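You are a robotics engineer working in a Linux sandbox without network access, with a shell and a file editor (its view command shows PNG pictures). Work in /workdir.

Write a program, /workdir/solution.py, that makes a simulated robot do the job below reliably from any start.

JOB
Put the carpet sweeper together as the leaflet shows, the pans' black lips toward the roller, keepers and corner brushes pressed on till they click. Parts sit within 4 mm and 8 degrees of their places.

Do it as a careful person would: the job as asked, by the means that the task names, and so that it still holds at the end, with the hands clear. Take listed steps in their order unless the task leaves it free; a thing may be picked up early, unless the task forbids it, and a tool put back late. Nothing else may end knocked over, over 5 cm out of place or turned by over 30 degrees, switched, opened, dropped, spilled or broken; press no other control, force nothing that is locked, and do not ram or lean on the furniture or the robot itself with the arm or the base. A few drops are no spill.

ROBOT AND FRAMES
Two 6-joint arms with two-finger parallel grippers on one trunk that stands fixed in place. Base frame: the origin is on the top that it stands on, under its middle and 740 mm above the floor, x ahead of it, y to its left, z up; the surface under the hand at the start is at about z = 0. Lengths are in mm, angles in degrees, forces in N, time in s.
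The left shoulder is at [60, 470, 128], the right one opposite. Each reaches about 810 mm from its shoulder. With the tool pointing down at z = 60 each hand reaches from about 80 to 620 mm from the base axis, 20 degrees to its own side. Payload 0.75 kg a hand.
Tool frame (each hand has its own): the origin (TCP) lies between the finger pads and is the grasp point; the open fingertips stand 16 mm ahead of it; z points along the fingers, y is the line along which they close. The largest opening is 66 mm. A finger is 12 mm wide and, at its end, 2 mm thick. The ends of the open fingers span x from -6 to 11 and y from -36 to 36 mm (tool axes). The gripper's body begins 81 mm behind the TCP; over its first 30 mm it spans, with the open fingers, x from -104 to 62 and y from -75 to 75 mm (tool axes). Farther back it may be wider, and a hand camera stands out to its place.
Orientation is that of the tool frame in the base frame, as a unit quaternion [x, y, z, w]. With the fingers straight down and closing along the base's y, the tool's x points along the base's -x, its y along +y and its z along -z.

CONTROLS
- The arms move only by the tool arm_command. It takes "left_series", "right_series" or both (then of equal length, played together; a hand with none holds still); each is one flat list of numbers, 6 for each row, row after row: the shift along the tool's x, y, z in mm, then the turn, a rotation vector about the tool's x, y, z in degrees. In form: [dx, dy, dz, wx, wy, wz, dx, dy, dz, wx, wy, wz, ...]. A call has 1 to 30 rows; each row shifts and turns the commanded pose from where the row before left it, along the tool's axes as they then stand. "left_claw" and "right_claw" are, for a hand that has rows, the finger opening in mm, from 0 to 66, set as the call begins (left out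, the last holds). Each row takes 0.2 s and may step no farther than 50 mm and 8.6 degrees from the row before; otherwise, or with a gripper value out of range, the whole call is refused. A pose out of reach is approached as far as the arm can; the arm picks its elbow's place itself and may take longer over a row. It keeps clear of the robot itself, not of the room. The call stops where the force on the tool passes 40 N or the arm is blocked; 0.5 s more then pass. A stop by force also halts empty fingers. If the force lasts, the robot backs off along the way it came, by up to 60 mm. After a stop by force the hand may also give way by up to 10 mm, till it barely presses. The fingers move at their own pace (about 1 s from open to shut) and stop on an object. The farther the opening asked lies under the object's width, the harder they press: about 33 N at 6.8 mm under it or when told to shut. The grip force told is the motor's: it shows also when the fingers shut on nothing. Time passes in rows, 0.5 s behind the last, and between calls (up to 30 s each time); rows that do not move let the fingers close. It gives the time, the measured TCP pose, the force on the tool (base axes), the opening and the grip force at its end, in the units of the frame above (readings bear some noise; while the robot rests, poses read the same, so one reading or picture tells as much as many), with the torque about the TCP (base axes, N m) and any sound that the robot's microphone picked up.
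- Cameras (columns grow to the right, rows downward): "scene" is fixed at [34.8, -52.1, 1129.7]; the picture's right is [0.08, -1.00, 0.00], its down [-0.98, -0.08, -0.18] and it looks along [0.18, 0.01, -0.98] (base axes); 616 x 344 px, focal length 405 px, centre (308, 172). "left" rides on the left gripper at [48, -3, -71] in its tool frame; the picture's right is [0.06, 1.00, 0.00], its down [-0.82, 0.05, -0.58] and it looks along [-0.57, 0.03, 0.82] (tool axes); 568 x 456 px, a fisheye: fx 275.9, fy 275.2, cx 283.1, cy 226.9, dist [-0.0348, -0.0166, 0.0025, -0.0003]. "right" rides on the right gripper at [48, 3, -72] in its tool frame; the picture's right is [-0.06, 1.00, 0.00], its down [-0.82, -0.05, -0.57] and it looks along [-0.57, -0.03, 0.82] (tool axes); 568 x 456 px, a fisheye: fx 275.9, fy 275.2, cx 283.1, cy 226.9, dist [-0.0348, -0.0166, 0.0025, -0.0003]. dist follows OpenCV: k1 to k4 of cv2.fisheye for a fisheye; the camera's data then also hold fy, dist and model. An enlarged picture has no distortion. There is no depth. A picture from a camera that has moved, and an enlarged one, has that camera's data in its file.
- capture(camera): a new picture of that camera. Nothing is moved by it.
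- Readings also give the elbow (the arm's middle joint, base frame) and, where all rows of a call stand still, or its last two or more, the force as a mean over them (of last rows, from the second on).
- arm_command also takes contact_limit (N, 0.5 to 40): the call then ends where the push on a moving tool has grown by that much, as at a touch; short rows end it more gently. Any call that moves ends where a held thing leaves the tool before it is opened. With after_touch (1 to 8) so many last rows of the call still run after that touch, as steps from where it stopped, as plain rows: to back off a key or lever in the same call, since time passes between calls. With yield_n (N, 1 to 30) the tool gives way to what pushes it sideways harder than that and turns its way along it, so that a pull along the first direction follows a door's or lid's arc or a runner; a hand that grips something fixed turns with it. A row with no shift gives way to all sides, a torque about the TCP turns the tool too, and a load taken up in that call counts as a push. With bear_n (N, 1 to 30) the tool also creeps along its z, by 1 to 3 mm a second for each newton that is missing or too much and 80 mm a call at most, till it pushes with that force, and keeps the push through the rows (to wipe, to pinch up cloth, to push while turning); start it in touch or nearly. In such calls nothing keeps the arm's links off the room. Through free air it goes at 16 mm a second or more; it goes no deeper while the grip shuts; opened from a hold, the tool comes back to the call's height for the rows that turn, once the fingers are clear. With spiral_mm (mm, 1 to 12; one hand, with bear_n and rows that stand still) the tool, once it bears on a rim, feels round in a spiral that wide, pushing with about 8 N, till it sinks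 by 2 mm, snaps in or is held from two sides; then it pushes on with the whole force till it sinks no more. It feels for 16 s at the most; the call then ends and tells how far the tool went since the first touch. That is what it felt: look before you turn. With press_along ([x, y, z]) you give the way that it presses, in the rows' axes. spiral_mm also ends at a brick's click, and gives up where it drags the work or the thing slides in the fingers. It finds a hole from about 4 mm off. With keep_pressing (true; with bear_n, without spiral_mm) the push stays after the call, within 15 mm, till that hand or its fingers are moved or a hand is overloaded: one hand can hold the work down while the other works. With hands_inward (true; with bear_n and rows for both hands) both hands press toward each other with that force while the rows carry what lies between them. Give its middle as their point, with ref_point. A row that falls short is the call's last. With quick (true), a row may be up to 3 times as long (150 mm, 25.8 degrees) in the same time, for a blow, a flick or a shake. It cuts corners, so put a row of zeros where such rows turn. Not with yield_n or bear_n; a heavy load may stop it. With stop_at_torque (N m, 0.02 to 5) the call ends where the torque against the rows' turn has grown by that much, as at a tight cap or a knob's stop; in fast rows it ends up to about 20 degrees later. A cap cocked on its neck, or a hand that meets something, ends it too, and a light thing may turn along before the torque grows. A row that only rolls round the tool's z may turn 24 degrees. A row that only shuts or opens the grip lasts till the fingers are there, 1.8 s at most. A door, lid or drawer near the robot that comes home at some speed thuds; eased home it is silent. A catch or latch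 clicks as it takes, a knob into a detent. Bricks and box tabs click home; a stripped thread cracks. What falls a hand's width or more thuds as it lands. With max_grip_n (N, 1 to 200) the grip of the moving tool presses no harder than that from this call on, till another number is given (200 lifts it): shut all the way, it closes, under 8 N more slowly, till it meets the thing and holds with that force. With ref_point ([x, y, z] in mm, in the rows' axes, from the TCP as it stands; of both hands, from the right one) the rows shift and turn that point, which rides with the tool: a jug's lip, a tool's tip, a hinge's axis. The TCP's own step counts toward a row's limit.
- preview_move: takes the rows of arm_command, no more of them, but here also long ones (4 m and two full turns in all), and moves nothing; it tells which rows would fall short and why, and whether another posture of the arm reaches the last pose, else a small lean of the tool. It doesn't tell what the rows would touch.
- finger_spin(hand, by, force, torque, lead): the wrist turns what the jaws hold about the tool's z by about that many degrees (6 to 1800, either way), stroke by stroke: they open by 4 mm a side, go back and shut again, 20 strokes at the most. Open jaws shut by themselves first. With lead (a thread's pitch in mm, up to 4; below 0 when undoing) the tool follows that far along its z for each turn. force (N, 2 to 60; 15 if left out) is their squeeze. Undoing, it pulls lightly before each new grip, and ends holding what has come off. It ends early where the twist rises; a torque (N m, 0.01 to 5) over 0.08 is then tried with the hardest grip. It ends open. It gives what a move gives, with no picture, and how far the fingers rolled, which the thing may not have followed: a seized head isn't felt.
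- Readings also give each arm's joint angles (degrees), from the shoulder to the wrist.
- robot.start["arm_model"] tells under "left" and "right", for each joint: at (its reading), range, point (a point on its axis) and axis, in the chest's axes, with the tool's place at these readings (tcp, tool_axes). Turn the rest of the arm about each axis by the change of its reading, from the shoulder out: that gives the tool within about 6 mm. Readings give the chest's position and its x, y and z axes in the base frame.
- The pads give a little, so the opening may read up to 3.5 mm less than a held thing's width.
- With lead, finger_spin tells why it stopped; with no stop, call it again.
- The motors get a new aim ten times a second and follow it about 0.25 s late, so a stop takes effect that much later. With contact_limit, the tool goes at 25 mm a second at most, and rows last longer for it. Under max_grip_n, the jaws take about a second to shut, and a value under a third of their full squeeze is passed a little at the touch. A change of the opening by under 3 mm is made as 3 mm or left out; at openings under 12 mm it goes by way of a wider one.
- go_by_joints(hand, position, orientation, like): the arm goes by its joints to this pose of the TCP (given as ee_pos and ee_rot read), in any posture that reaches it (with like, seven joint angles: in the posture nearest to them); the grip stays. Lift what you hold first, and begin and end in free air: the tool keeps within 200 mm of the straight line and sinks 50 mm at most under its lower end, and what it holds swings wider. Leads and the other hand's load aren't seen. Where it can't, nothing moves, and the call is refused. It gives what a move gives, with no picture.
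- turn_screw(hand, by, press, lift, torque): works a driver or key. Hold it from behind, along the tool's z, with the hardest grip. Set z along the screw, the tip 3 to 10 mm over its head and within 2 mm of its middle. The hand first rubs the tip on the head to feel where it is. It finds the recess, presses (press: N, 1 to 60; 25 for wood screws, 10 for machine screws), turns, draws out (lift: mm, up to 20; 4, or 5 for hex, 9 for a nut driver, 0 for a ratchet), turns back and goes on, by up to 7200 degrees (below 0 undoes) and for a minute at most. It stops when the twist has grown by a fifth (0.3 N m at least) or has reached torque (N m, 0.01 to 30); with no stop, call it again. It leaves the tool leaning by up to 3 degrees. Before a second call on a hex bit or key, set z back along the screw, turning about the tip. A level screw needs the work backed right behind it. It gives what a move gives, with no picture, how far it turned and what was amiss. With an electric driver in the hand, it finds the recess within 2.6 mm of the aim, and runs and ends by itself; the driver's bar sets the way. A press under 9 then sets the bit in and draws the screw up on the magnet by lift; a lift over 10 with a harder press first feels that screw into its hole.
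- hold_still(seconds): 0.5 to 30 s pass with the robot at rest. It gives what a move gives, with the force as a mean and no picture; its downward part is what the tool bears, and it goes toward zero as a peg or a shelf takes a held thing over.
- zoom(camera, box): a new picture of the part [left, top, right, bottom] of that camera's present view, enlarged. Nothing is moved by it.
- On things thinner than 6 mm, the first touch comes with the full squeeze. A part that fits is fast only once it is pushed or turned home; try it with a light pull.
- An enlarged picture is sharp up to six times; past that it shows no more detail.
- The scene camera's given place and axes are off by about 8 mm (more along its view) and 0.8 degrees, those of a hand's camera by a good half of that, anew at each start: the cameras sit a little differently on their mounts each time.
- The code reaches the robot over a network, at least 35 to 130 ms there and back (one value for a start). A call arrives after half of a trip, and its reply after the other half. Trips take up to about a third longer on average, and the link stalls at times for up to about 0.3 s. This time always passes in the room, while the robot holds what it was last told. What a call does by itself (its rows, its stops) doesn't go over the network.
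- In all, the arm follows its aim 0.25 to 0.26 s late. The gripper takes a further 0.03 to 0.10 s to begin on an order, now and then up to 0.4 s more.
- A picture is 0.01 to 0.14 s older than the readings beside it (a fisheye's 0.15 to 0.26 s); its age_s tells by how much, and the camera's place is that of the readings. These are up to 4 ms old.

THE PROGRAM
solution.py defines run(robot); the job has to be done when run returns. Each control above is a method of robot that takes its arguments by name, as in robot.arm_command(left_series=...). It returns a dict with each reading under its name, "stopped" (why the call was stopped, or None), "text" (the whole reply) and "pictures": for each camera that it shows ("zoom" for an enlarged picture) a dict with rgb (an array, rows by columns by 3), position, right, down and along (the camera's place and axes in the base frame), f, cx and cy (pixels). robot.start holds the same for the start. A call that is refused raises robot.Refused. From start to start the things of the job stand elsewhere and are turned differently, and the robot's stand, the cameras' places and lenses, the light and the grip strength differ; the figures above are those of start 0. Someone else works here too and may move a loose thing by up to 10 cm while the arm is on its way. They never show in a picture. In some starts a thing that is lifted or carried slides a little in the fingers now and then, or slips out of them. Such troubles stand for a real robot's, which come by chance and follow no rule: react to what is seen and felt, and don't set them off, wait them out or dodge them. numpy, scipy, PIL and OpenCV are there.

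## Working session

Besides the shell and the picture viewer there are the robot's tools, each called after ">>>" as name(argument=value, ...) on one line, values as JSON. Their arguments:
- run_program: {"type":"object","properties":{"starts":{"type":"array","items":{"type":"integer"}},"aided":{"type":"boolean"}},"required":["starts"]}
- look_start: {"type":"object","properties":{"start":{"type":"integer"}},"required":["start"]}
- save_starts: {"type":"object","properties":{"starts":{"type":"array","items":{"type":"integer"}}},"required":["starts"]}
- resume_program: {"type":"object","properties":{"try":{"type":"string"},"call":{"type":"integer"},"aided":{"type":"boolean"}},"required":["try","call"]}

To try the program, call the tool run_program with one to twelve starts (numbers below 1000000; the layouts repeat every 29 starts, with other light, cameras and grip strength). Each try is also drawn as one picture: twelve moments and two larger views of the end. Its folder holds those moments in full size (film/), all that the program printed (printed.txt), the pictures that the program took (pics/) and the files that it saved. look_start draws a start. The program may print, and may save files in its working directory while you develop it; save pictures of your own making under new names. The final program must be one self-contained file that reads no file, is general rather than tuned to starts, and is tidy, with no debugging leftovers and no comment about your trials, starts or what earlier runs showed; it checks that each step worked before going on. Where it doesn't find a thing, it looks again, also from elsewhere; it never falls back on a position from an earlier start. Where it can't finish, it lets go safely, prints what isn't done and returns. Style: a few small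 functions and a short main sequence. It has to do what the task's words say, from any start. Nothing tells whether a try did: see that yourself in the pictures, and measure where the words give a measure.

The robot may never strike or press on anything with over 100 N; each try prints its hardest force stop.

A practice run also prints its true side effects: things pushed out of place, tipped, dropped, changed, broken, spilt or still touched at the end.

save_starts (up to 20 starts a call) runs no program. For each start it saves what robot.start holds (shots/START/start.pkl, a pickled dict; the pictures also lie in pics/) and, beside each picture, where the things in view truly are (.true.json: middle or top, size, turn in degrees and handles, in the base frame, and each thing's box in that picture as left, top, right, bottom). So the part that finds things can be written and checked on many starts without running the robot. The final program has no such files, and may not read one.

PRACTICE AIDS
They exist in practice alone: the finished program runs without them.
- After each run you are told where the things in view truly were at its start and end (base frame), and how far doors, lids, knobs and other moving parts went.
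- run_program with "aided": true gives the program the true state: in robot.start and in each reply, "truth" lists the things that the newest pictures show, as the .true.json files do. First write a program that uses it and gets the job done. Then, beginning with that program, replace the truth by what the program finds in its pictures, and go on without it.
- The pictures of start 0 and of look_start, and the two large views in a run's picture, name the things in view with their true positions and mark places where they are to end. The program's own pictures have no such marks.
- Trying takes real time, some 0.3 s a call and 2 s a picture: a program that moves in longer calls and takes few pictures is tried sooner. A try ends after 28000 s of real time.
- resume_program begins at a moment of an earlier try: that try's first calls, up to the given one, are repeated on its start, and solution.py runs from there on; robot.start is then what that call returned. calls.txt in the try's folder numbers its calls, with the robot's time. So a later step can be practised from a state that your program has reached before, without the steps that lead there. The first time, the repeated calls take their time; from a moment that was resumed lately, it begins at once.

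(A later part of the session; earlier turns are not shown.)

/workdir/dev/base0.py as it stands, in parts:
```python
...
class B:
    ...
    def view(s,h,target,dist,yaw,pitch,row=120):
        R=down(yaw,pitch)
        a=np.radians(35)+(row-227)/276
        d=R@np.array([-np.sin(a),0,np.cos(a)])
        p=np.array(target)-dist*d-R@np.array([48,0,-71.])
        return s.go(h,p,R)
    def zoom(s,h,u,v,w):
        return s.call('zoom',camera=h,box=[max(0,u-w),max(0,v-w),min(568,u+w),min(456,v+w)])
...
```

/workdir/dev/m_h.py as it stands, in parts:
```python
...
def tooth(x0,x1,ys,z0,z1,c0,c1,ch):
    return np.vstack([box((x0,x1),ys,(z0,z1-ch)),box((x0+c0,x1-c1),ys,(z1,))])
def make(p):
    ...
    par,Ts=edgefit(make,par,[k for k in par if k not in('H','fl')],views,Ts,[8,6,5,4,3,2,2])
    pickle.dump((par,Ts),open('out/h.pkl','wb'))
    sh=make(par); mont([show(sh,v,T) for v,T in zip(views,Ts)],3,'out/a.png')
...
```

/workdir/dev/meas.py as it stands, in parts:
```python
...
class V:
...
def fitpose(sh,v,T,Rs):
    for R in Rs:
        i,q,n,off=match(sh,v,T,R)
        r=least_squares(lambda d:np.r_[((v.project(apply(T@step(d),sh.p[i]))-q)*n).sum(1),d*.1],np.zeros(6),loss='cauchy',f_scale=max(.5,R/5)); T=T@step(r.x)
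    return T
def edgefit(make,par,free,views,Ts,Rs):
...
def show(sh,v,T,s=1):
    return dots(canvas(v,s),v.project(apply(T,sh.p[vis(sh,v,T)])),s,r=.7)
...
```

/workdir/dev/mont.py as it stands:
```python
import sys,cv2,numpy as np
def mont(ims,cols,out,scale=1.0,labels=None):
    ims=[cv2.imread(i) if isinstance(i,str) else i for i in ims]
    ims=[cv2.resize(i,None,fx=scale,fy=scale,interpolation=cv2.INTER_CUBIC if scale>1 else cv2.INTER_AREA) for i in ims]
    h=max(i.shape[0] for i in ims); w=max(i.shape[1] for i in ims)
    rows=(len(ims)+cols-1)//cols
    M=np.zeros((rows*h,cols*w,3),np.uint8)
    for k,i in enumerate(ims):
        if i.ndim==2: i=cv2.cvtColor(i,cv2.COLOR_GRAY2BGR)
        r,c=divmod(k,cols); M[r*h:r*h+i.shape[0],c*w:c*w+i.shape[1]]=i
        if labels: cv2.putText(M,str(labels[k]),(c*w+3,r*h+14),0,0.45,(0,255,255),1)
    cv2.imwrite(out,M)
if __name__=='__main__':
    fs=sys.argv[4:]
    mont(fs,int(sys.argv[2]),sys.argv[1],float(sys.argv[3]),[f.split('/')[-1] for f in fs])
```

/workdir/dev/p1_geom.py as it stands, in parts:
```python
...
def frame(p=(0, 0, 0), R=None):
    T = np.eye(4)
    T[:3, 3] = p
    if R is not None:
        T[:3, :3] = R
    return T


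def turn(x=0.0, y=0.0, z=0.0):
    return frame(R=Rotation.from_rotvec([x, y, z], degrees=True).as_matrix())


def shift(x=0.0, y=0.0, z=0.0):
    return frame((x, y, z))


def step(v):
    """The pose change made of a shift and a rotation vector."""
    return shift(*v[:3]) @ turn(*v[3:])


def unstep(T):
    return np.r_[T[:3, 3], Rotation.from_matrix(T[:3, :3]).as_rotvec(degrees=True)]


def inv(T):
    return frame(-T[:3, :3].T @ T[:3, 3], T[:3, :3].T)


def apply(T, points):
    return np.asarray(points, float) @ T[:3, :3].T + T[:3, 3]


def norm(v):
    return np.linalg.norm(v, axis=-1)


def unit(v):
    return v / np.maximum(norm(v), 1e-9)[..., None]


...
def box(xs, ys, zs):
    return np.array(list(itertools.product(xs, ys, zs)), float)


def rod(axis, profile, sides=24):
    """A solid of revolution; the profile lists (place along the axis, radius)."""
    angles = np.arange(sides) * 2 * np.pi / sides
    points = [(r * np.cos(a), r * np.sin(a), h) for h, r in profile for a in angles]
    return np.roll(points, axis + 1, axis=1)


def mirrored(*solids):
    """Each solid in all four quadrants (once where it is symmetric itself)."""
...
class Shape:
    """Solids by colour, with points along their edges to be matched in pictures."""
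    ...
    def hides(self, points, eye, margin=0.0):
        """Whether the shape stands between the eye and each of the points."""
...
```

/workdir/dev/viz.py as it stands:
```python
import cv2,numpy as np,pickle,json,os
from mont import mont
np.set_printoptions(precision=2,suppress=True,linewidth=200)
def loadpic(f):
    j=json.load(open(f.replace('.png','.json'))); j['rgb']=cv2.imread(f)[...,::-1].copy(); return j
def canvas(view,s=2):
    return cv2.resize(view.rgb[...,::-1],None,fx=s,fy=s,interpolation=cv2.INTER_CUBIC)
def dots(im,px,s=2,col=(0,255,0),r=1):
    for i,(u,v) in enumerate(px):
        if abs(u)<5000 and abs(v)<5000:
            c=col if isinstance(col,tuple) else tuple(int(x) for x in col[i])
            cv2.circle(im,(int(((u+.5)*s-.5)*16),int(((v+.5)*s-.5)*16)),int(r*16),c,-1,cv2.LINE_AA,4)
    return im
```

View /workdir/out/a.png

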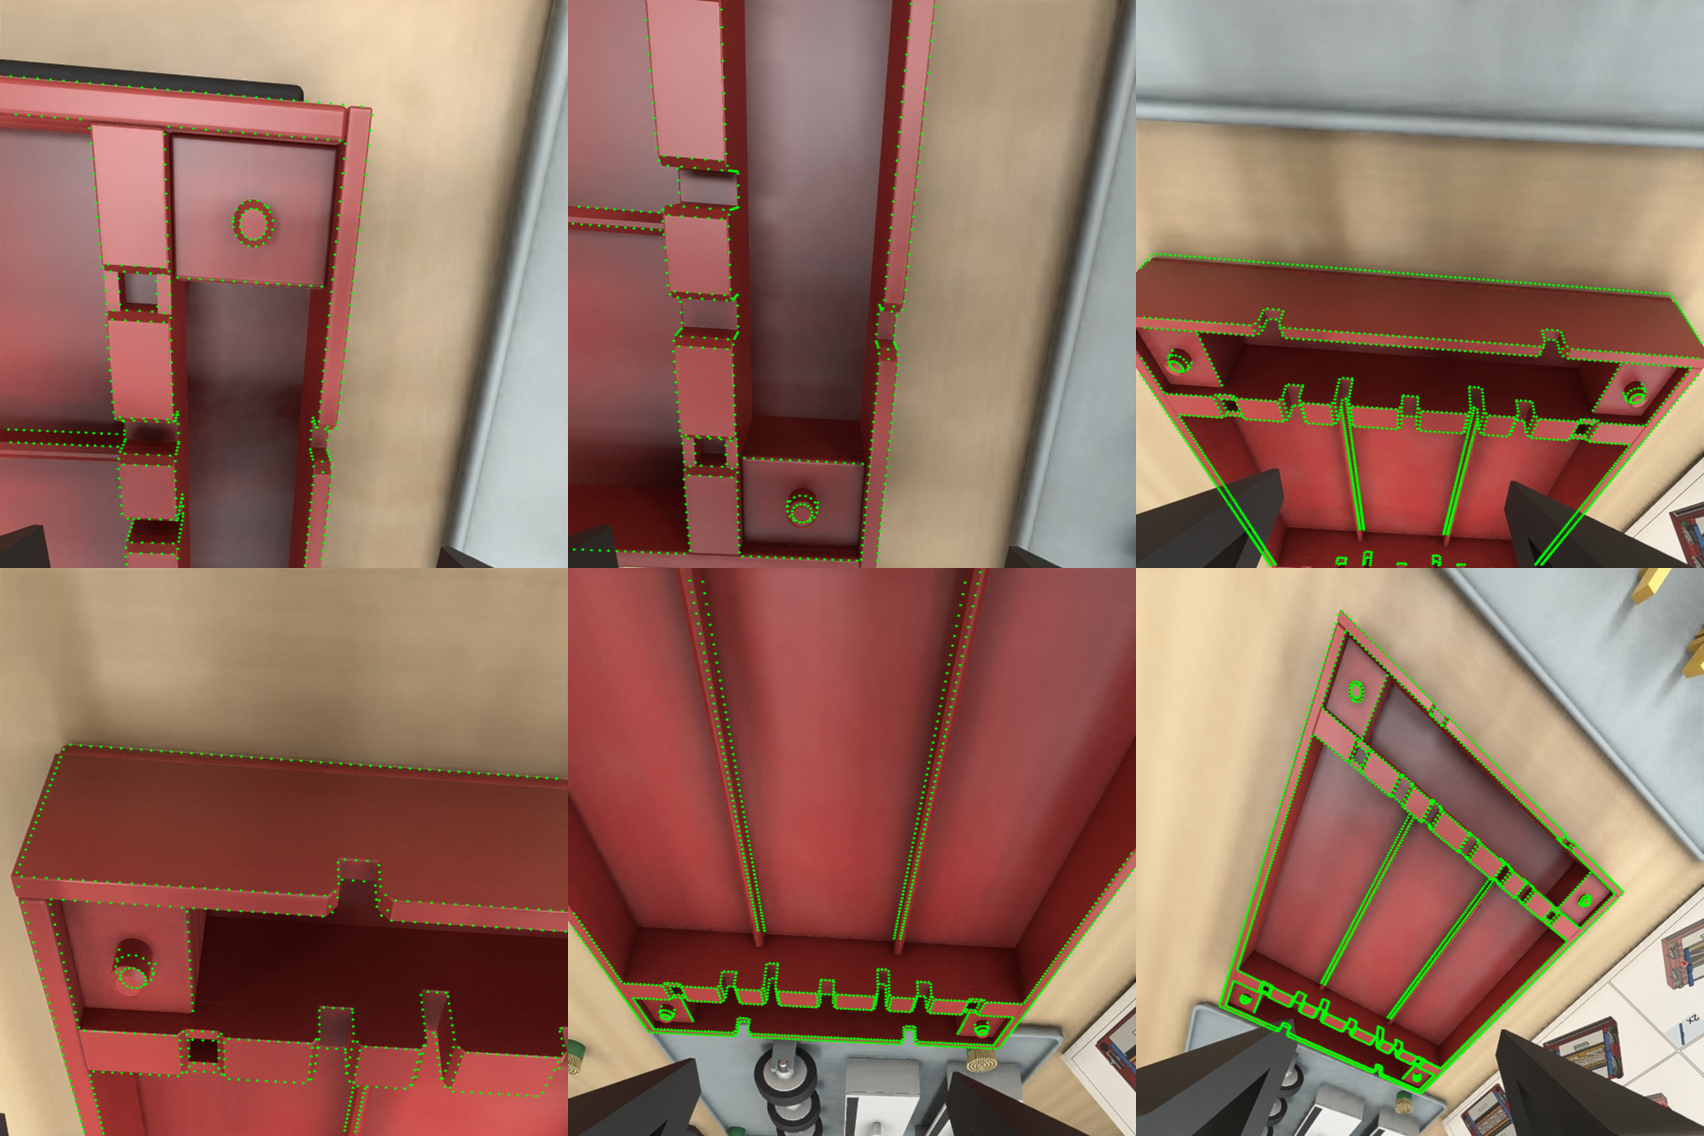

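```bash
cd /workdir; export OMP_NUM_THREADS=1 OPENBLAS_NUM_THREADS=1; cat > dev/m_h2.py <<'E'
from m_h import *
import glob
par,Ts=pickle.load(open('out/h.pkl','rb'))
views=[V(loadpic(f)) for f in sorted(glob.glob('runs/007_start0/pics/*zoom.png'))[1:7]]
par.update(rx0=36.2,rx1=38.2,rz=12.5,pt=50.5,pc=1.8,pr=3.5,pr2=2.2,L=110.5)
par,Ts=edgefit(make,par,[k for k in par if k not in('H','fl')],views,Ts,[5,4,3,3,2,2])
pickle.dump((par,Ts),open('out/h2.pkl','wb'))
sh=make(par); mont([show(sh,v,T,1.3) for v,T in zip(views,Ts)][:1]+[show(sh,v,T,1.3) for v,T in zip(views,Ts)][3:4],2,'out/a.png')
for v,T in zip(views,Ts): print(unstep(v.T@T))
E
python3 dev/m_h2.py | tail -8
```

```text
2 0.22 {'Hr': 47.14, 'L': 109.97, 'e0': 105.25, 'w0': 126.06, 'r0': 84.04, 'r1': 96.04, 'zw': 35.91, 'xw': 52.05, 'hw': 3.61, 'c': 1.38, 'ch': 2.75, 'zc': 28.69, 'xc': 30.04, 'hc': 3.05, 'zr': 38.0, 'hr': 3.58, 'xk': 80.02, 'hk': 3.37, 'ck': 1.3, 'k0': 86.64, 'k1': 93.54, 'zk': 45.43, 'px': 82.48, 'pz': 40.47, 'pr': 3.53, 'pr2': 2.32, 'pt': 50.38, 'pc': 1.29, 'bx': 92.47, 'by': 111.05, 'rx0': 37.54, 'rx1': 38.48, 'rz': 9.45}
2 0.22 {'Hr': 47.16, 'L': 109.98, 'e0': 105.27, 'w0': 126.06, 'r0': 84.05, 'r1': 96.04, 'zw': 35.9, 'xw': 52.08, 'hw': 3.59, 'c': 1.39, 'ch': 2.94, 'zc': 28.73, 'xc': 30.08, 'hc': 3.02, 'zr': 38.0, 'hr': 3.56, 'xk': 80.03, 'hk': 3.37, 'ck': 1.29, 'k0': 86.64, 'k1': 93.54, 'zk': 45.45, 'px': 82.47, 'pz': 40.49, 'pr': 3.52, 'pr2': 2.32, 'pt': 50.4, 'pc': 1.31, 'bx': 92.49, 'by': 111.06, 'rx0': 37.97, 'rx1': 37.98, 'rz': 9.59}
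[360.85 -20.98  -4.16  -1.48  -2.07  -0.31]
[361.58 -22.85  -8.67  -1.09  -1.43  -0.3 ]
[342.8  -27.04  -1.5   -0.61  -0.42  -0.14]
[344.07 -26.9    2.96  -2.37  -1.18   0.34]
[338.74 -28.83  -0.93  -1.14  -0.2   -0.03]
[348.36 -32.21  -4.82  -1.21  -0.55  -0.22]
```

View /workdir/out/a.png

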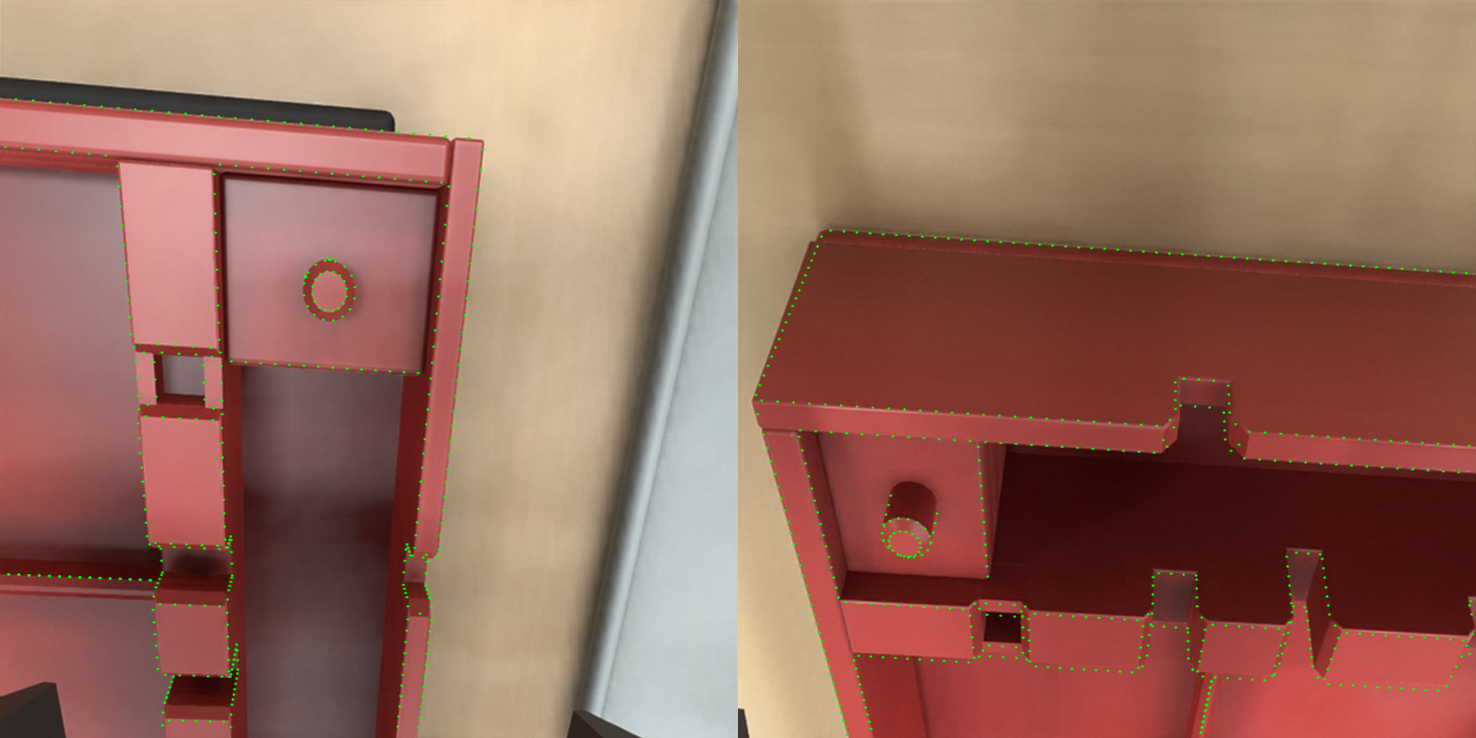

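```bash
cd /workdir; export OMP_NUM_THREADS=1 OPENBLAS_NUM_THREADS=1; cat > dev/m_h3.py <<'E'
from meas import *
from m_h import tooth
import glob
def make(p):
    g=type('',(),p); H=g.H; ry=(g.r0,g.r1); wy=(g.w0,130); c=g.c; Hr=g.Hr
    red=mirrored(box((-g.L0,g.L0),(-g.W0,g.W0),(g.z0,g.fl)), box((g.e0,g.L2),(-g.w0,g.w0),(g.fl,g.He)),
      box((-g.L,g.L),wy,(g.fl,g.zw)), tooth(-g.xw+g.hw,g.xw-g.hw,wy,g.zw,H,c,c,g.ch), tooth(g.xw+g.hw,g.L,wy,g.zw,H,c,0,g.ch),
      box((-g.e0,g.e0),ry,(g.fl,g.zc)), box((-g.xc+g.hc,g.xc-g.hc),ry,(g.zc,g.zr)), box((g.xc+g.hc,g.e0),ry,(g.zc,g.zw)),
      tooth(g.hr,g.xc-g.hc,ry,g.zr,Hr,g.cr,g.cc,g.ch), tooth(g.xc+g.hc,g.xw-g.hw,ry,g.zw,Hr,g.cc,c,g.ch), tooth(g.xw+g.hw,g.xk-g.hk,ry,g.zw,Hr,c,g.ck,g.ch), tooth(g.xk+g.hk,g.e0,ry,g.zw,Hr,g.ck,0,g.ch),
      box((g.xk-g.hk,g.xk+g.hk),(g.r0,g.k0),(g.zw,g.zk)), box((g.xk-g.hk,g.xk+g.hk),(g.k1,g.r1),(g.zw,g.zk)),
      box((g.px,g.e0),(g.r1,g.w0),(g.fl,g.pz)), rod(2,[(g.pz,g.pr),(g.pt-g.pc,g.pr),(g.pt,g.pr2)],16)+[g.bx,g.by,0])
    return Shape(2.01,red=red)
par,Ts=pickle.load(open('out/h2.pkl','rb'))
for k in 'H Hr zw zc zr zk pz pt'.split(): par[k]-=3
Ts=[T@shift(z=3) for T in Ts]
par.update(L0=110,W0=129.5,z0=0,fl=4,L2=110,He=44,cr=1.4,cc=1.4,L=110.3)
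views=[V(loadpic(f)) for f in sorted(glob.glob('runs/007_start0/pics/*zoom.png'))[1:7]]
Ts[3]=inv(views[3].T)@step([342.57,-27.99,.84,-2.2,-.27,-.26])@shift(z=3)
Ts=[fitpose(make(par),v,T,[8,6,4]) for v,T in zip(views,Ts)]
par,Ts=edgefit(make,par,[k for k in par if k not in('H','fl','rx0','rx1','rz')],views,Ts,[6,5,4,3,3,2,2])
pickle.dump((par,Ts),open('out/h3.pkl','wb'))
sh=make(par); ims=[show(sh,v,T,1.3) for v,T in zip(views,Ts)]
for v,T in zip(views,Ts): print(unstep(v.T@T))
# triangulate helpers
def ray(k,px):
    v=views[k]; d=np.r_[(np.array(px)-v.c)/v.f,1]; C=inv(Ts[k]); return C[:3,3],C[:3,:3]@d
def hit(k,px,ax,val):
    o,d=ray(k,px); return o+d*(val-o[ax])/d[ax]
print('rib end',hit(4,[190,378],1,-84),hit(4,[186,378],1,-84),hit(4,[195,378],1,-84),hit(4,[330,385],1,-84))
print('rib end near',[hit(0,[121,v],1,84) for v in (434,447,452,457,461)],[hit(1,[96,v],1,84) for v in (213,222,228,235)])
print('floor',hit(4,[66,357],1,-84),hit(4,[447,379],1,-84))
print('bumper',hit(0,[303,88],0,-114),hit(0,[2,62],0,-114))
mont([ims[0],ims[3]],2,'out/a.png')
E
python3 dev/m_h3.py | tail -11
```

```text
2 0.2 {'Hr': 43.9, 'L': 110.12, 'e0': 105.44, 'w0': 126.07, 'r0': 84.05, 'r1': 96.02, 'zw': 32.82, 'xw': 52.04, 'hw': 3.62, 'c': 1.36, 'ch': 2.59, 'zc': 25.6, 'xc': 30.0, 'hc': 3.05, 'zr': 34.73, 'hr': 3.57, 'xk': 80.12, 'hk': 3.24, 'ck': 1.42, 'k0': 86.61, 'k1': 93.52, 'zk': 42.15, 'px': 82.49, 'pz': 37.14, 'pr': 3.5, 'pr2': 2.33, 'pt': 47.29, 'pc': 1.4, 'bx': 92.6, 'by': 111.06, 'L0': 114.99, 'W0': 119.73, 'z0': -19.84, 'L2': 110.15, 'He': 43.33, 'cr': 1.32, 'cc': 1.4}
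[360.26 -20.65  -3.11  -1.06  -1.16  -0.3 ]
[361.77 -22.62  -6.45  -0.93  -1.76  -0.34]
[342.81 -26.95   1.98  -0.7   -0.44  -0.13]
[342.86 -26.11   3.21  -1.25  -0.49  -0.09]
[339.01 -28.33   2.95  -0.79  -0.08  -0.18]
[348.42 -32.15  -1.7   -1.21  -0.59  -0.22]
rib end [-38.55 -84.    14.66] [-40.71 -84.    14.82] [-35.85 -84.    14.47] [ 38.6  -84.    14.07]
rib end near [array([-51.13,  84.  ,  37.04]), array([-48.63,  84.  ,  38.24]), array([-47.67,  84.  ,  38.7 ]), array([-46.7 ,  84.  ,  39.17]), array([-45.92,  84.  ,  39.54])] [array([34.28, 84.  , 42.33]), array([35.69, 84.  , 42.96]), array([36.63, 84.  , 43.38]), array([37.73, 84.  , 43.87])]
floor [-107.34  -84.      4.76] [105.95 -84.     4.88]
bumper [-114.    120.07   20.51] [-114.     64.71   20.49]
```

View /workdir/out/a.png

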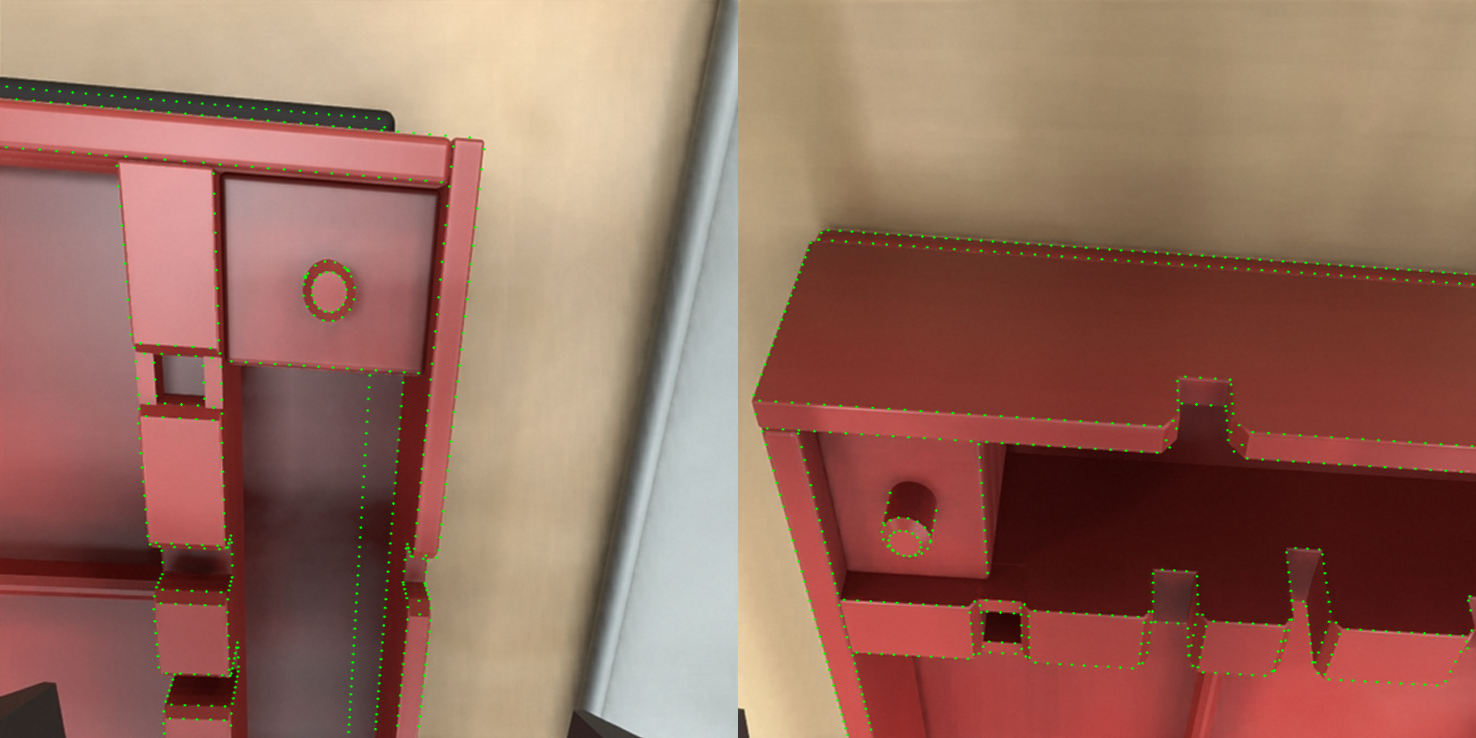

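```bash
cd /workdir
cat > dev/col.py <<'E'
import pickle,cv2,numpy as np,json
np.set_printoptions(precision=2,suppress=True,linewidth=200)
H=np.zeros((400,400)); H2=np.zeros((400,400)); C=np.zeros((400,400,3))
W=[]
for s in range(40):
    st=pickle.load(open(f'shots/{s}/start.pkl','rb'))
    for c,p in st['pictures'].items():
        x=cv2.GaussianBlur(p['rgb'].astype('f'),(0,0),1)+4; L=np.log(x); a=L[...,0]-L[...,1]; b=L[...,2]-L[...,1]
        m=(x[...,1]>110)&(x.max(2)<250)&(a>0)&(a<.3)&(b<-.12)&(b>-.45)
        w=np.median(a[m]),np.median(b[m]); W.append([*w,m.mean(),np.median(x[m][:,1])])
        ok=x.max(2)>45
        i=((b[ok]-w[1]-.24)*150+250).astype(int).clip(0,399); j=((a[ok]-w[0]+.13)*150+150).astype(int).clip(0,399)
        np.add.at(H,(i,j),1); np.add.at(C,(i,j),x[ok])
W=np.array(W); print(np.percentile(W,[0,5,25,50,75,95,100],axis=0))
im=(C/np.maximum(H,1)[...,None]*np.clip(np.log10(H+1)/2,0,1)[...,None]*1.3).clip(0,255).astype('u1')[...,::-1]
im=cv2.resize(im,None,fx=2,fy=2)
for v in np.arange(-1.5,1.6,.5):
    cv2.line(im,(int((v*150+150)*2),0),(int((v*150+150)*2),800),(70,70,70)); cv2.putText(im,f'a={v}',(int((v*150+150)*2),12),0,.4,(255,255,255))
    cv2.line(im,(0,int((v*150+250)*2)),(800,int((v*150+250)*2)),(70,70,70)); cv2.putText(im,f'b={v}',(0,int((v*150+250)*2)),0,.4,(255,255,255))
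cv2.imwrite('out/a.png',im)
E
python3 dev/col.py
```

```text
[[  0.04  -0.29   0.02 116.84]
 [  0.09  -0.27   0.08 122.08]
 [  0.12  -0.25   0.15 143.21]
 [  0.14  -0.23   0.19 155.42]
 [  0.15  -0.21   0.26 164.75]
 [  0.18  -0.18   0.37 180.45]
 [  0.21  -0.15   0.41 195.45]]
```

View /workdir/out/a.png

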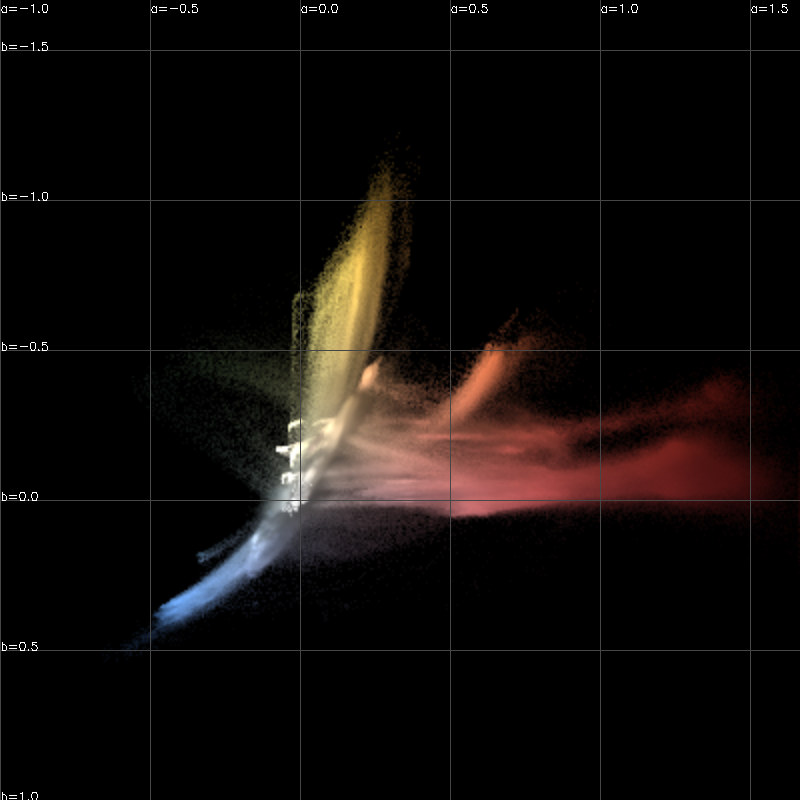

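```bash
cd /workdir; cat > dev/p2_shapes.py <<'E'


# ---------------------------------------------------------------- the things (z up; origin: see each)

def tooth(x0, x1, ys, z0, bevel0=1.4, bevel1=1.4):
    """A piece of the housing's wall between two slots with bevelled mouths."""
    return np.vstack([box((x0, x1), ys, (z0, 41.4)), box((x0 + bevel0, x1 - bevel1), ys, (44,))])


def make_housing():
    """Origin on the table under its middle; x along the rails, y along the roller."""
    rail, wall = (84, 96), (126, 130)
    return Shape(4.0, red=mirrored(
        box((-110, 110), (-130, 130), (0, 4)), box((105.5, 110), (-126, 126), (4, 43.6)),
        box((-110, 110), wall, (4, 33)), tooth(-48.4, 48.4, wall, 33), tooth(55.6, 110, wall, 33, bevel1=0),
        box((-105.5, 105.5), rail, (4, 25.6)), box((-27, 27), rail, (25.6, 34.8)), box((33, 105.5), rail, (25.6, 33)),
        tooth(3.6, 27, rail, 34.8), tooth(33, 48.4, rail, 33), tooth(55.6, 76.8, rail, 33),
        tooth(83.4, 105.5, rail, 33, bevel1=0),
        box((76.8, 83.4), (84, 86.6), (33, 42.2)), box((76.8, 83.4), (93.5, 96), (33, 42.2)),
        box((82.5, 105.5), (96, 126), (4, 37.1)), rod(2, [(37.1, 3.5), (45.9, 3.5), (47.3, 2.3)], 8) + [92.5, 111, 0]),
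        rubber=mirrored(box((110, 114), (-120, 120), (8, 20))))


HOUSING = make_housing()
E
cat > dev/p3_vision.py <<'E'


# ---------------------------------------------------------------- pictures

WOOD = np.array([0.14, -0.23])  # log red / green and log blue / green of the table top


def ramp(x, low, high):
    return np.clip((x - low) / (high - low), 0, 1)


class View:
    """One picture, with the pose of its camera and maps of how much each pixel has of a colour."""

    def __init__(self, picture, cast=None):
        self.rgb = picture["rgb"]
        self.size = np.array(self.rgb.shape[1::-1])
        self.f = np.array([picture["f"], picture.get("fy", picture["f"])])
        self.centre = np.array([picture["cx"], picture["cy"]]) - 0.5
        self.dist = picture.get("dist")
        u, _, v = np.linalg.svd(np.array([picture["right"], picture["down"], picture["along"]]).T)
        self.pose = frame(picture["position"], u @ v)
        smooth = cv2.GaussianBlur(self.rgb.astype(np.float32), (0, 0), 0.8)
        self.tone = np.log(smooth + 25)
        log = np.log(smooth + 4)
        a, b, self.light = log[..., 0] - log[..., 1], log[..., 2] - log[..., 1], log[..., 1]
        wood = (self.light > 4.6) & (smooth.max(2) < 250) & (a > 0) & (a < 0.3) & (b < -0.12) & (b > -0.45)
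        self.wood_share = wood.mean()
        if cast is None:
            cast = np.array([np.median(a[wood]), np.median(b[wood])]) - WOOD if wood.any() else np.zeros(2)
        self.cast = cast
        self.a, self.b = a - np.float32(cast[0]), b - np.float32(cast[1])
        self.hidden = []
        self.maps = {}

    def colour(self, name):
        if name not in self.maps:
            self.maps[name] = self.colour_map(name).astype(np.float32)
        return self.maps[name]

    def colour_map(self, name):
        a, b, light = self.a, self.b, self.light
        if name == "red":
            return ramp(a + 0.6 * b, 0.08, 0.3)
        if name == "yellow":
            return ramp(-b - 0.8 * a, 0.2, 0.4) * ramp(light, 4.0, 4.5) * ramp(a, -0.15, -0.05)
        if name == "blue":
            return ramp(b - a, 0.3, 0.6)
        if name == "green":
            return ramp(-a - b, 0.25, 0.5) * ramp(-a, 0.03, 0.15)
        if name == "white":
            return ramp(light, 4.3, 5.5) * ramp(np.hypot(a, b), 0.25, 0.1)
        return ramp(light, 4.7, 3.9) * ramp(a, 0.5, 0.25)

    def project(self, points):
        """Pixels of points given in the camera's own axes."""
        if self.dist is None:
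            return points[:, :2] / np.maximum(points[:, 2:], 1) * self.f + self.centre
        r = np.maximum(norm(points[:, :2]), 1e-9)
        angle = np.arctan2(r, points[:, 2])
        bent = np.minimum(angle, 1.4)
        radius = angle * np.polyval([*self.dist[::-1], 1], bent ** 2)
        return points[:, :2] * (radius / r)[:, None] * self.f + self.centre

    def pixels(self, points):
        return self.project(apply(inv(self.pose), points))

    def rays(self, pixels):
        """Directions in the base frame in which pixels look."""
        xy = (np.asarray(pixels, float) - self.centre) / self.f
        if self.dist is None:
            return unit(np.c_[xy, np.ones(len(xy))]) @ self.pose[:3, :3].T
        angle = radius = norm(xy)
        for _ in range(6):
            angle = radius / np.polyval([*self.dist[::-1], 1], np.minimum(angle, 1.4) ** 2)
        return np.c_[unit(xy) * np.sin(angle)[:, None], np.cos(angle)] @ self.pose[:3, :3].T

    def on_level(self, pixels, z):
        rays, eye = self.rays(pixels), self.pose[:3, 3]
        return eye + rays * ((z - eye[2]) / np.minimum(rays[:, 2], -1e-3))[:, None]

    def shows(self, pixels, border=4):
        inside = ((pixels > border) & (pixels < self.size - 1 - border)).all(1)
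        return inside if self.dist is None else inside & (norm(pixels - self.centre) < 280 - border)


def sample(image, pixels):
    pixels = pixels.astype(np.float32)
    return cv2.remap(image, pixels[..., 0], pixels[..., 1], cv2.INTER_LINEAR, borderMode=cv2.BORDER_REPLICATE)


# ---------------------------------------------------------------- fitting a shape to pictures

class Edges:
    """Those edge points of a shape at a pose that a view shows, and how they move with the pose."""

    def __init__(self, shape, pose, view, others):
        self.view = view
        eye = apply(inv(pose), view.pose[:3, 3])
        sight = unit(eye - shape.p)
        face_a, face_b = (sight * shape.a).sum(1), (sight * shape.b).sum(1)
        keep = np.where(shape.sharp, np.maximum(face_a, face_b) > 0.08, face_a * face_b < 0)
        keep &= view.shows(view.pixels(apply(pose, shape.p)))
        i = np.flatnonzero(keep)
        i = i[::len(i) // 900 + 1]
        i = i[~shape.hides(shape.p[i], eye)]
        for other, at, margin in others + view.hidden:
            i = i[~other.hides(apply(inv(at) @ pose, shape.p[i]), apply(inv(at), view.pose[:3, 3]), margin)]
        self.points, self.colour = shape.p[i], shape.colour[i]
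        self.crease = np.minimum(face_a[i], face_b[i]) > 0.08
        up = pose[2, :3]
        a_leads = np.where(self.crease, (shape.a[i] - shape.b[i]) @ up > 0, face_a[i] > face_b[i])[:, None]
        main, second = np.where(a_leads, shape.a[i], shape.b[i]), np.where(a_leads, shape.b[i], shape.a[i])
        self.lit = self.crease & ((main - second) @ up > 0.45)
        outward = unit(np.cross(shape.t[i], sight[i]))
        along_main = main * (main * second).sum(1)[:, None] - second
        outward *= -np.sign((outward * along_main).sum(1))[:, None]
        self.outline = ~self.crease & ~shape.hides(self.points + 1.5 * outward - 400 * sight[i], eye)
        self.move(pose)
        along = unit(view.pixels(apply(pose, self.points + 0.1 * shape.t[i])) - self.px)
        self.normal = along[:, ::-1] * [1, -1]
        out = view.pixels(apply(pose, self.points + 0.1 * outward)) - self.px
        self.normal *= np.sign((self.normal * out).sum(1))[:, None]

    def move(self, pose):
        to_camera = inv(self.view.pose) @ pose
        self.px = self.view.project(apply(to_camera, self.points))
        moved = [self.view.project(apply(to_camera @ nudge, self.points)) for nudge in NUDGES]
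        self.flow = (np.stack(moved, -1) - self.px[..., None]) / 0.01

    def across(self):
        return np.einsum("nk,nkj->nj", self.normal, self.flow)

    def outline_score(self, changes, blur):
        """For each change of pose, how well the shape's colours end along its outline."""
        total = np.zeros(len(changes))
        chosen = np.flatnonzero(self.outline)
        chosen = chosen[::len(chosen) // 150 + 1]
        for name in set(self.colour[chosen]) - {"rubber", "steel"}:
            i = chosen[self.colour[chosen] == name]
            key = name, blur
            if key not in self.view.maps:
                self.view.maps[key] = cv2.GaussianBlur(self.view.colour(name), (0, 0), blur)
            px = self.px[i] + np.einsum("nkj,mj->mnk", self.flow[i], changes, optimize=True)
            gap = self.normal[i] * blur
            total += (sample(self.view.maps[key], px - gap) - sample(self.view.maps[key], px + gap)).sum(1)
        return total / max(len(chosen), 1)

    def find_steps(self, reach):
        """Along each normal: where the picture changes as that edge would make it, and how clearly."""
        self.offsets = np.arange(-reach - 2, reach + 2.1, 0.5)
        line = self.px[:, None] + self.normal[:, None] * self.offsets[:, None]
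        side = self.normal[:, None, ::-1] * [1.5, -1.5]
        tone = sum(sample(self.view.tone, line + k * side) for k in (-1, 0, 1)) / 3
        change = np.gradient(tone, axis=1) * 2
        steep = norm(change)
        member = np.ones_like(steep)
        for name in set(self.colour) - {"rubber", "steel"}:
            member[self.colour == name] = sample(self.view.colour(name), line[self.colour == name])
        inner, outer = np.roll(member, 3, 1), np.roll(member, -3, 1)
        weight = steep / (steep + 0.06) * ramp(steep, 0.015, 0.035) * (0.3 + 0.7 * ramp(inner, 0, 0.6))
        weight *= np.where(self.outline[:, None] & (inner < outer - 0.05), 0.2, 1)
        weight *= np.where(self.lit[:, None] & (change.sum(2) > 0), 0.3, 1)
        before, after = np.roll(steep, 1, 1), np.roll(steep, -1, 1)
        self.weight = weight * (steep >= before) * (steep > after) * (np.abs(self.offsets) <= reach)
        self.place = self.offsets + 0.25 * (before - after) / np.minimum(before - 2 * steep + after, -1e-6)

    def step_score(self, changes, blur):
        near = np.exp(-0.5 * ((self.offsets[:, None] - self.offsets) / blur) ** 2).astype(np.float32)
        i = np.arange(len(self.px))[::len(self.px) // 300 + 1]
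        table = (self.weight[i, None, :] * near).max(2)
        index = np.rint((changes @ self.across()[i].T - self.offsets[0]) * 2).astype(int)
        return table[np.arange(len(i)), index.clip(0, len(self.offsets) - 1)].mean(1)

    def nearest_steps(self, change, width):
        miss = self.place - (self.across() @ change)[:, None]
        weight = self.weight * np.exp(-0.5 * (miss / width) ** 2)
        rows, best = np.arange(len(miss)), weight.argmax(1)
        return self.place[rows, best], weight[rows, best]


NUDGES = [step(0.01 * v) for v in np.eye(6)]


def search(score, edge_sets, mean, spread, prior, blurs):
    """Narrows a cloud of pose changes down on the best score; the picture is blurred to match the cloud."""
    across = np.vstack([e.across() for e in edge_sets])
    cov = np.diag(spread ** 2)
    for _ in range(8):
        cloud = RNG.multivariate_normal(mean, cov, 500, method="eigh")
        width = np.sqrt(np.median(np.einsum("ni,ij,nj->n", across, cov, across)))
        blur = min(blurs, key=lambda b: abs(np.log(2.5 * b / max(width, 0.1))))
        value = sum(score(e, cloud, blur) for e in edge_sets) - 0.004 * (((cloud - prior[0]) / prior[1]) ** 2).sum(1)
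        best = cloud[np.argsort(-value)[:40]]
        mean, cov = best.mean(0), 0.85 * np.cov(best.T) + 0.15 * cov
    return mean


def fit(shape, guess, spread, views, others=(), rough=True):
    """The pose near the guess at which the shape matches the views, and the share of its edges that are found.

    The spread tells how far the guess may be off, along and about the shape's axes."""
    spread, others, pose = np.asarray(spread, float), list(others), guess

    def look():
        return [e for e in (Edges(shape, pose, view, others) for view in views) if len(e.px) >= 8]

    for scale in (1.0, 0.4) if rough else ():
        sets = [e for e in look() if e.outline.sum() >= 8]
        if sets:
            prior = unstep(inv(pose) @ guess), spread
            pose = pose @ step(search(Edges.outline_score, sets, np.zeros(6), scale * spread, prior, (1.5, 3, 6, 12)))
    for reach in (7, 3):
        sets = look()
        if not sets:
            return guess, 0.0
        for e in sets:
            e.find_steps(reach)
        back, change = unstep(inv(pose) @ guess), np.zeros(6)
        across = np.vstack([e.across() for e in sets])
        if reach > 3:
            cloud = np.minimum(spread, 2.5 / np.sqrt((across ** 2).mean(0) + 1e-9))
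            change = search(Edges.step_score, sets, change, cloud, (back, spread), (0.7, 1.2, 2))
        for width in (1.5, 1.2, 1.0, 0.8, 0.8):
            place, weight = map(np.concatenate, zip(*[e.nearest_steps(change, width) for e in sets]))
            weighted = across.T * weight
            change = np.linalg.solve(weighted @ across + np.diag(spread ** -2), weighted @ place + back / spread ** 2)
        pose = pose @ step(change)
    return pose, float((weight > 0.15).sum() / max(len(weight), 20))
E
cat > dev/build.sh <<'E'
#!/bin/bash
cd /workdir/dev; cat p[0-9]_*.py > lib.py
E
chmod +x dev/build.sh; dev/build.sh
cat >> dev/viz.py <<'E'
def overlay(lib,view,items,s=1.5,others=()):
    im=canvas(view,s)
    for k,(sh,T) in enumerate(items):
        e=lib.Edges(sh,T,view,[o for o in others if o[0] is not sh or not np.allclose(o[1],T)])
        if len(e.px): dots(im,e.px,s,np.where(e.outline[:,None],(0,255,0),(255,255,0)) if k==0 else (255,0,255),r=.6)
    return im
E
cat > dev/t1.py <<'E'
from lib import *; import lib
from viz import *
import glob,time
fs=sorted(glob.glob('runs/007_start0/pics/*left.png'))[1:8]
print(len(HOUSING.p),len(HOUSING.planes)); ims=[]
for f in fs:
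    t=time.time(); v=View(loadpic(f)); t1=time.time()
    for k in range(3):
        T,q=fit(HOUSING,shift(347,-9,0)@turn(z=-1)@step(RNG.normal(size=6)*[5,5,3,1,1,1]),[14,14,8,3,3,3],[v]); print(unstep(T),round(q,2),end=' ')
    print(round(t1-t,2),round((time.time()-t1)/3,2),v.cast)
    ims.append(overlay(lib,v,[(HOUSING,T)],1))
mont(ims[:6],3,'out/a.png')
E
export OMP_NUM_THREADS=1 OPENBLAS_NUM_THREADS=1; python3 dev/t1.py
```

```text
1748 402
[361.81 -22.98  -4.3   -1.12  -1.17  -0.27] 0.8 [361.85 -22.96  -4.46  -1.2   -1.26  -0.28] 0.81 [361.85 -22.98  -4.33  -1.15  -1.17  -0.27] 0.79 0.04 0.11 [-0.02  0.02]
[359.8  -20.6   -3.95  -1.12  -1.08  -0.35] 0.7 [359.8  -20.6   -3.95  -1.12  -1.08  -0.35] 0.7 [359.85 -20.55  -4.08  -1.11  -1.14  -0.33] 0.71 0.04 0.1 [-0.02  0.03]
[363.51 -22.85  -6.32  -1.1   -1.49  -0.29] 0.89 [363.52 -22.84  -6.34  -1.1   -1.49  -0.3 ] 0.89 [363.47 -22.84  -6.24  -1.11  -1.45  -0.3 ] 0.89 0.04 0.1 [-0.01  0.02]
[341.49 -27.26   1.77  -0.68  -0.32  -0.29] 0.84 [341.49 -27.25   1.78  -0.68  -0.33  -0.29] 0.84 [341.5  -27.26   1.77  -0.68  -0.32  -0.28] 0.84 0.04 0.15 [-0.01  0.  ]
[342.08 -25.5    1.36  -0.62  -0.57  -0.14] 0.73 [342.08 -25.48   1.36  -0.61  -0.56  -0.15] 0.74 [342.08 -25.49   1.36  -0.62  -0.57  -0.15] 0.74 0.04 0.14 [-0.01 -0.  ]
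[339.8  -30.14   2.95  -0.76   0.02  -0.36] 0.83 [339.8  -30.12   2.95  -0.77   0.02  -0.35] 0.84 [339.8  -30.15   2.95  -0.75   0.01  -0.35] 0.84 0.04 0.14 [-0.01  0.  ]
[348.   -31.44  -2.2   -0.97  -0.33  -0.07] 0.85 [348.   -31.44  -2.17  -0.96  -0.3   -0.08] 0.85 [348.   -31.45  -2.19  -0.98  -0.32  -0.08] 0.85 0.03 0.13 [-0.01  0.  ]
```

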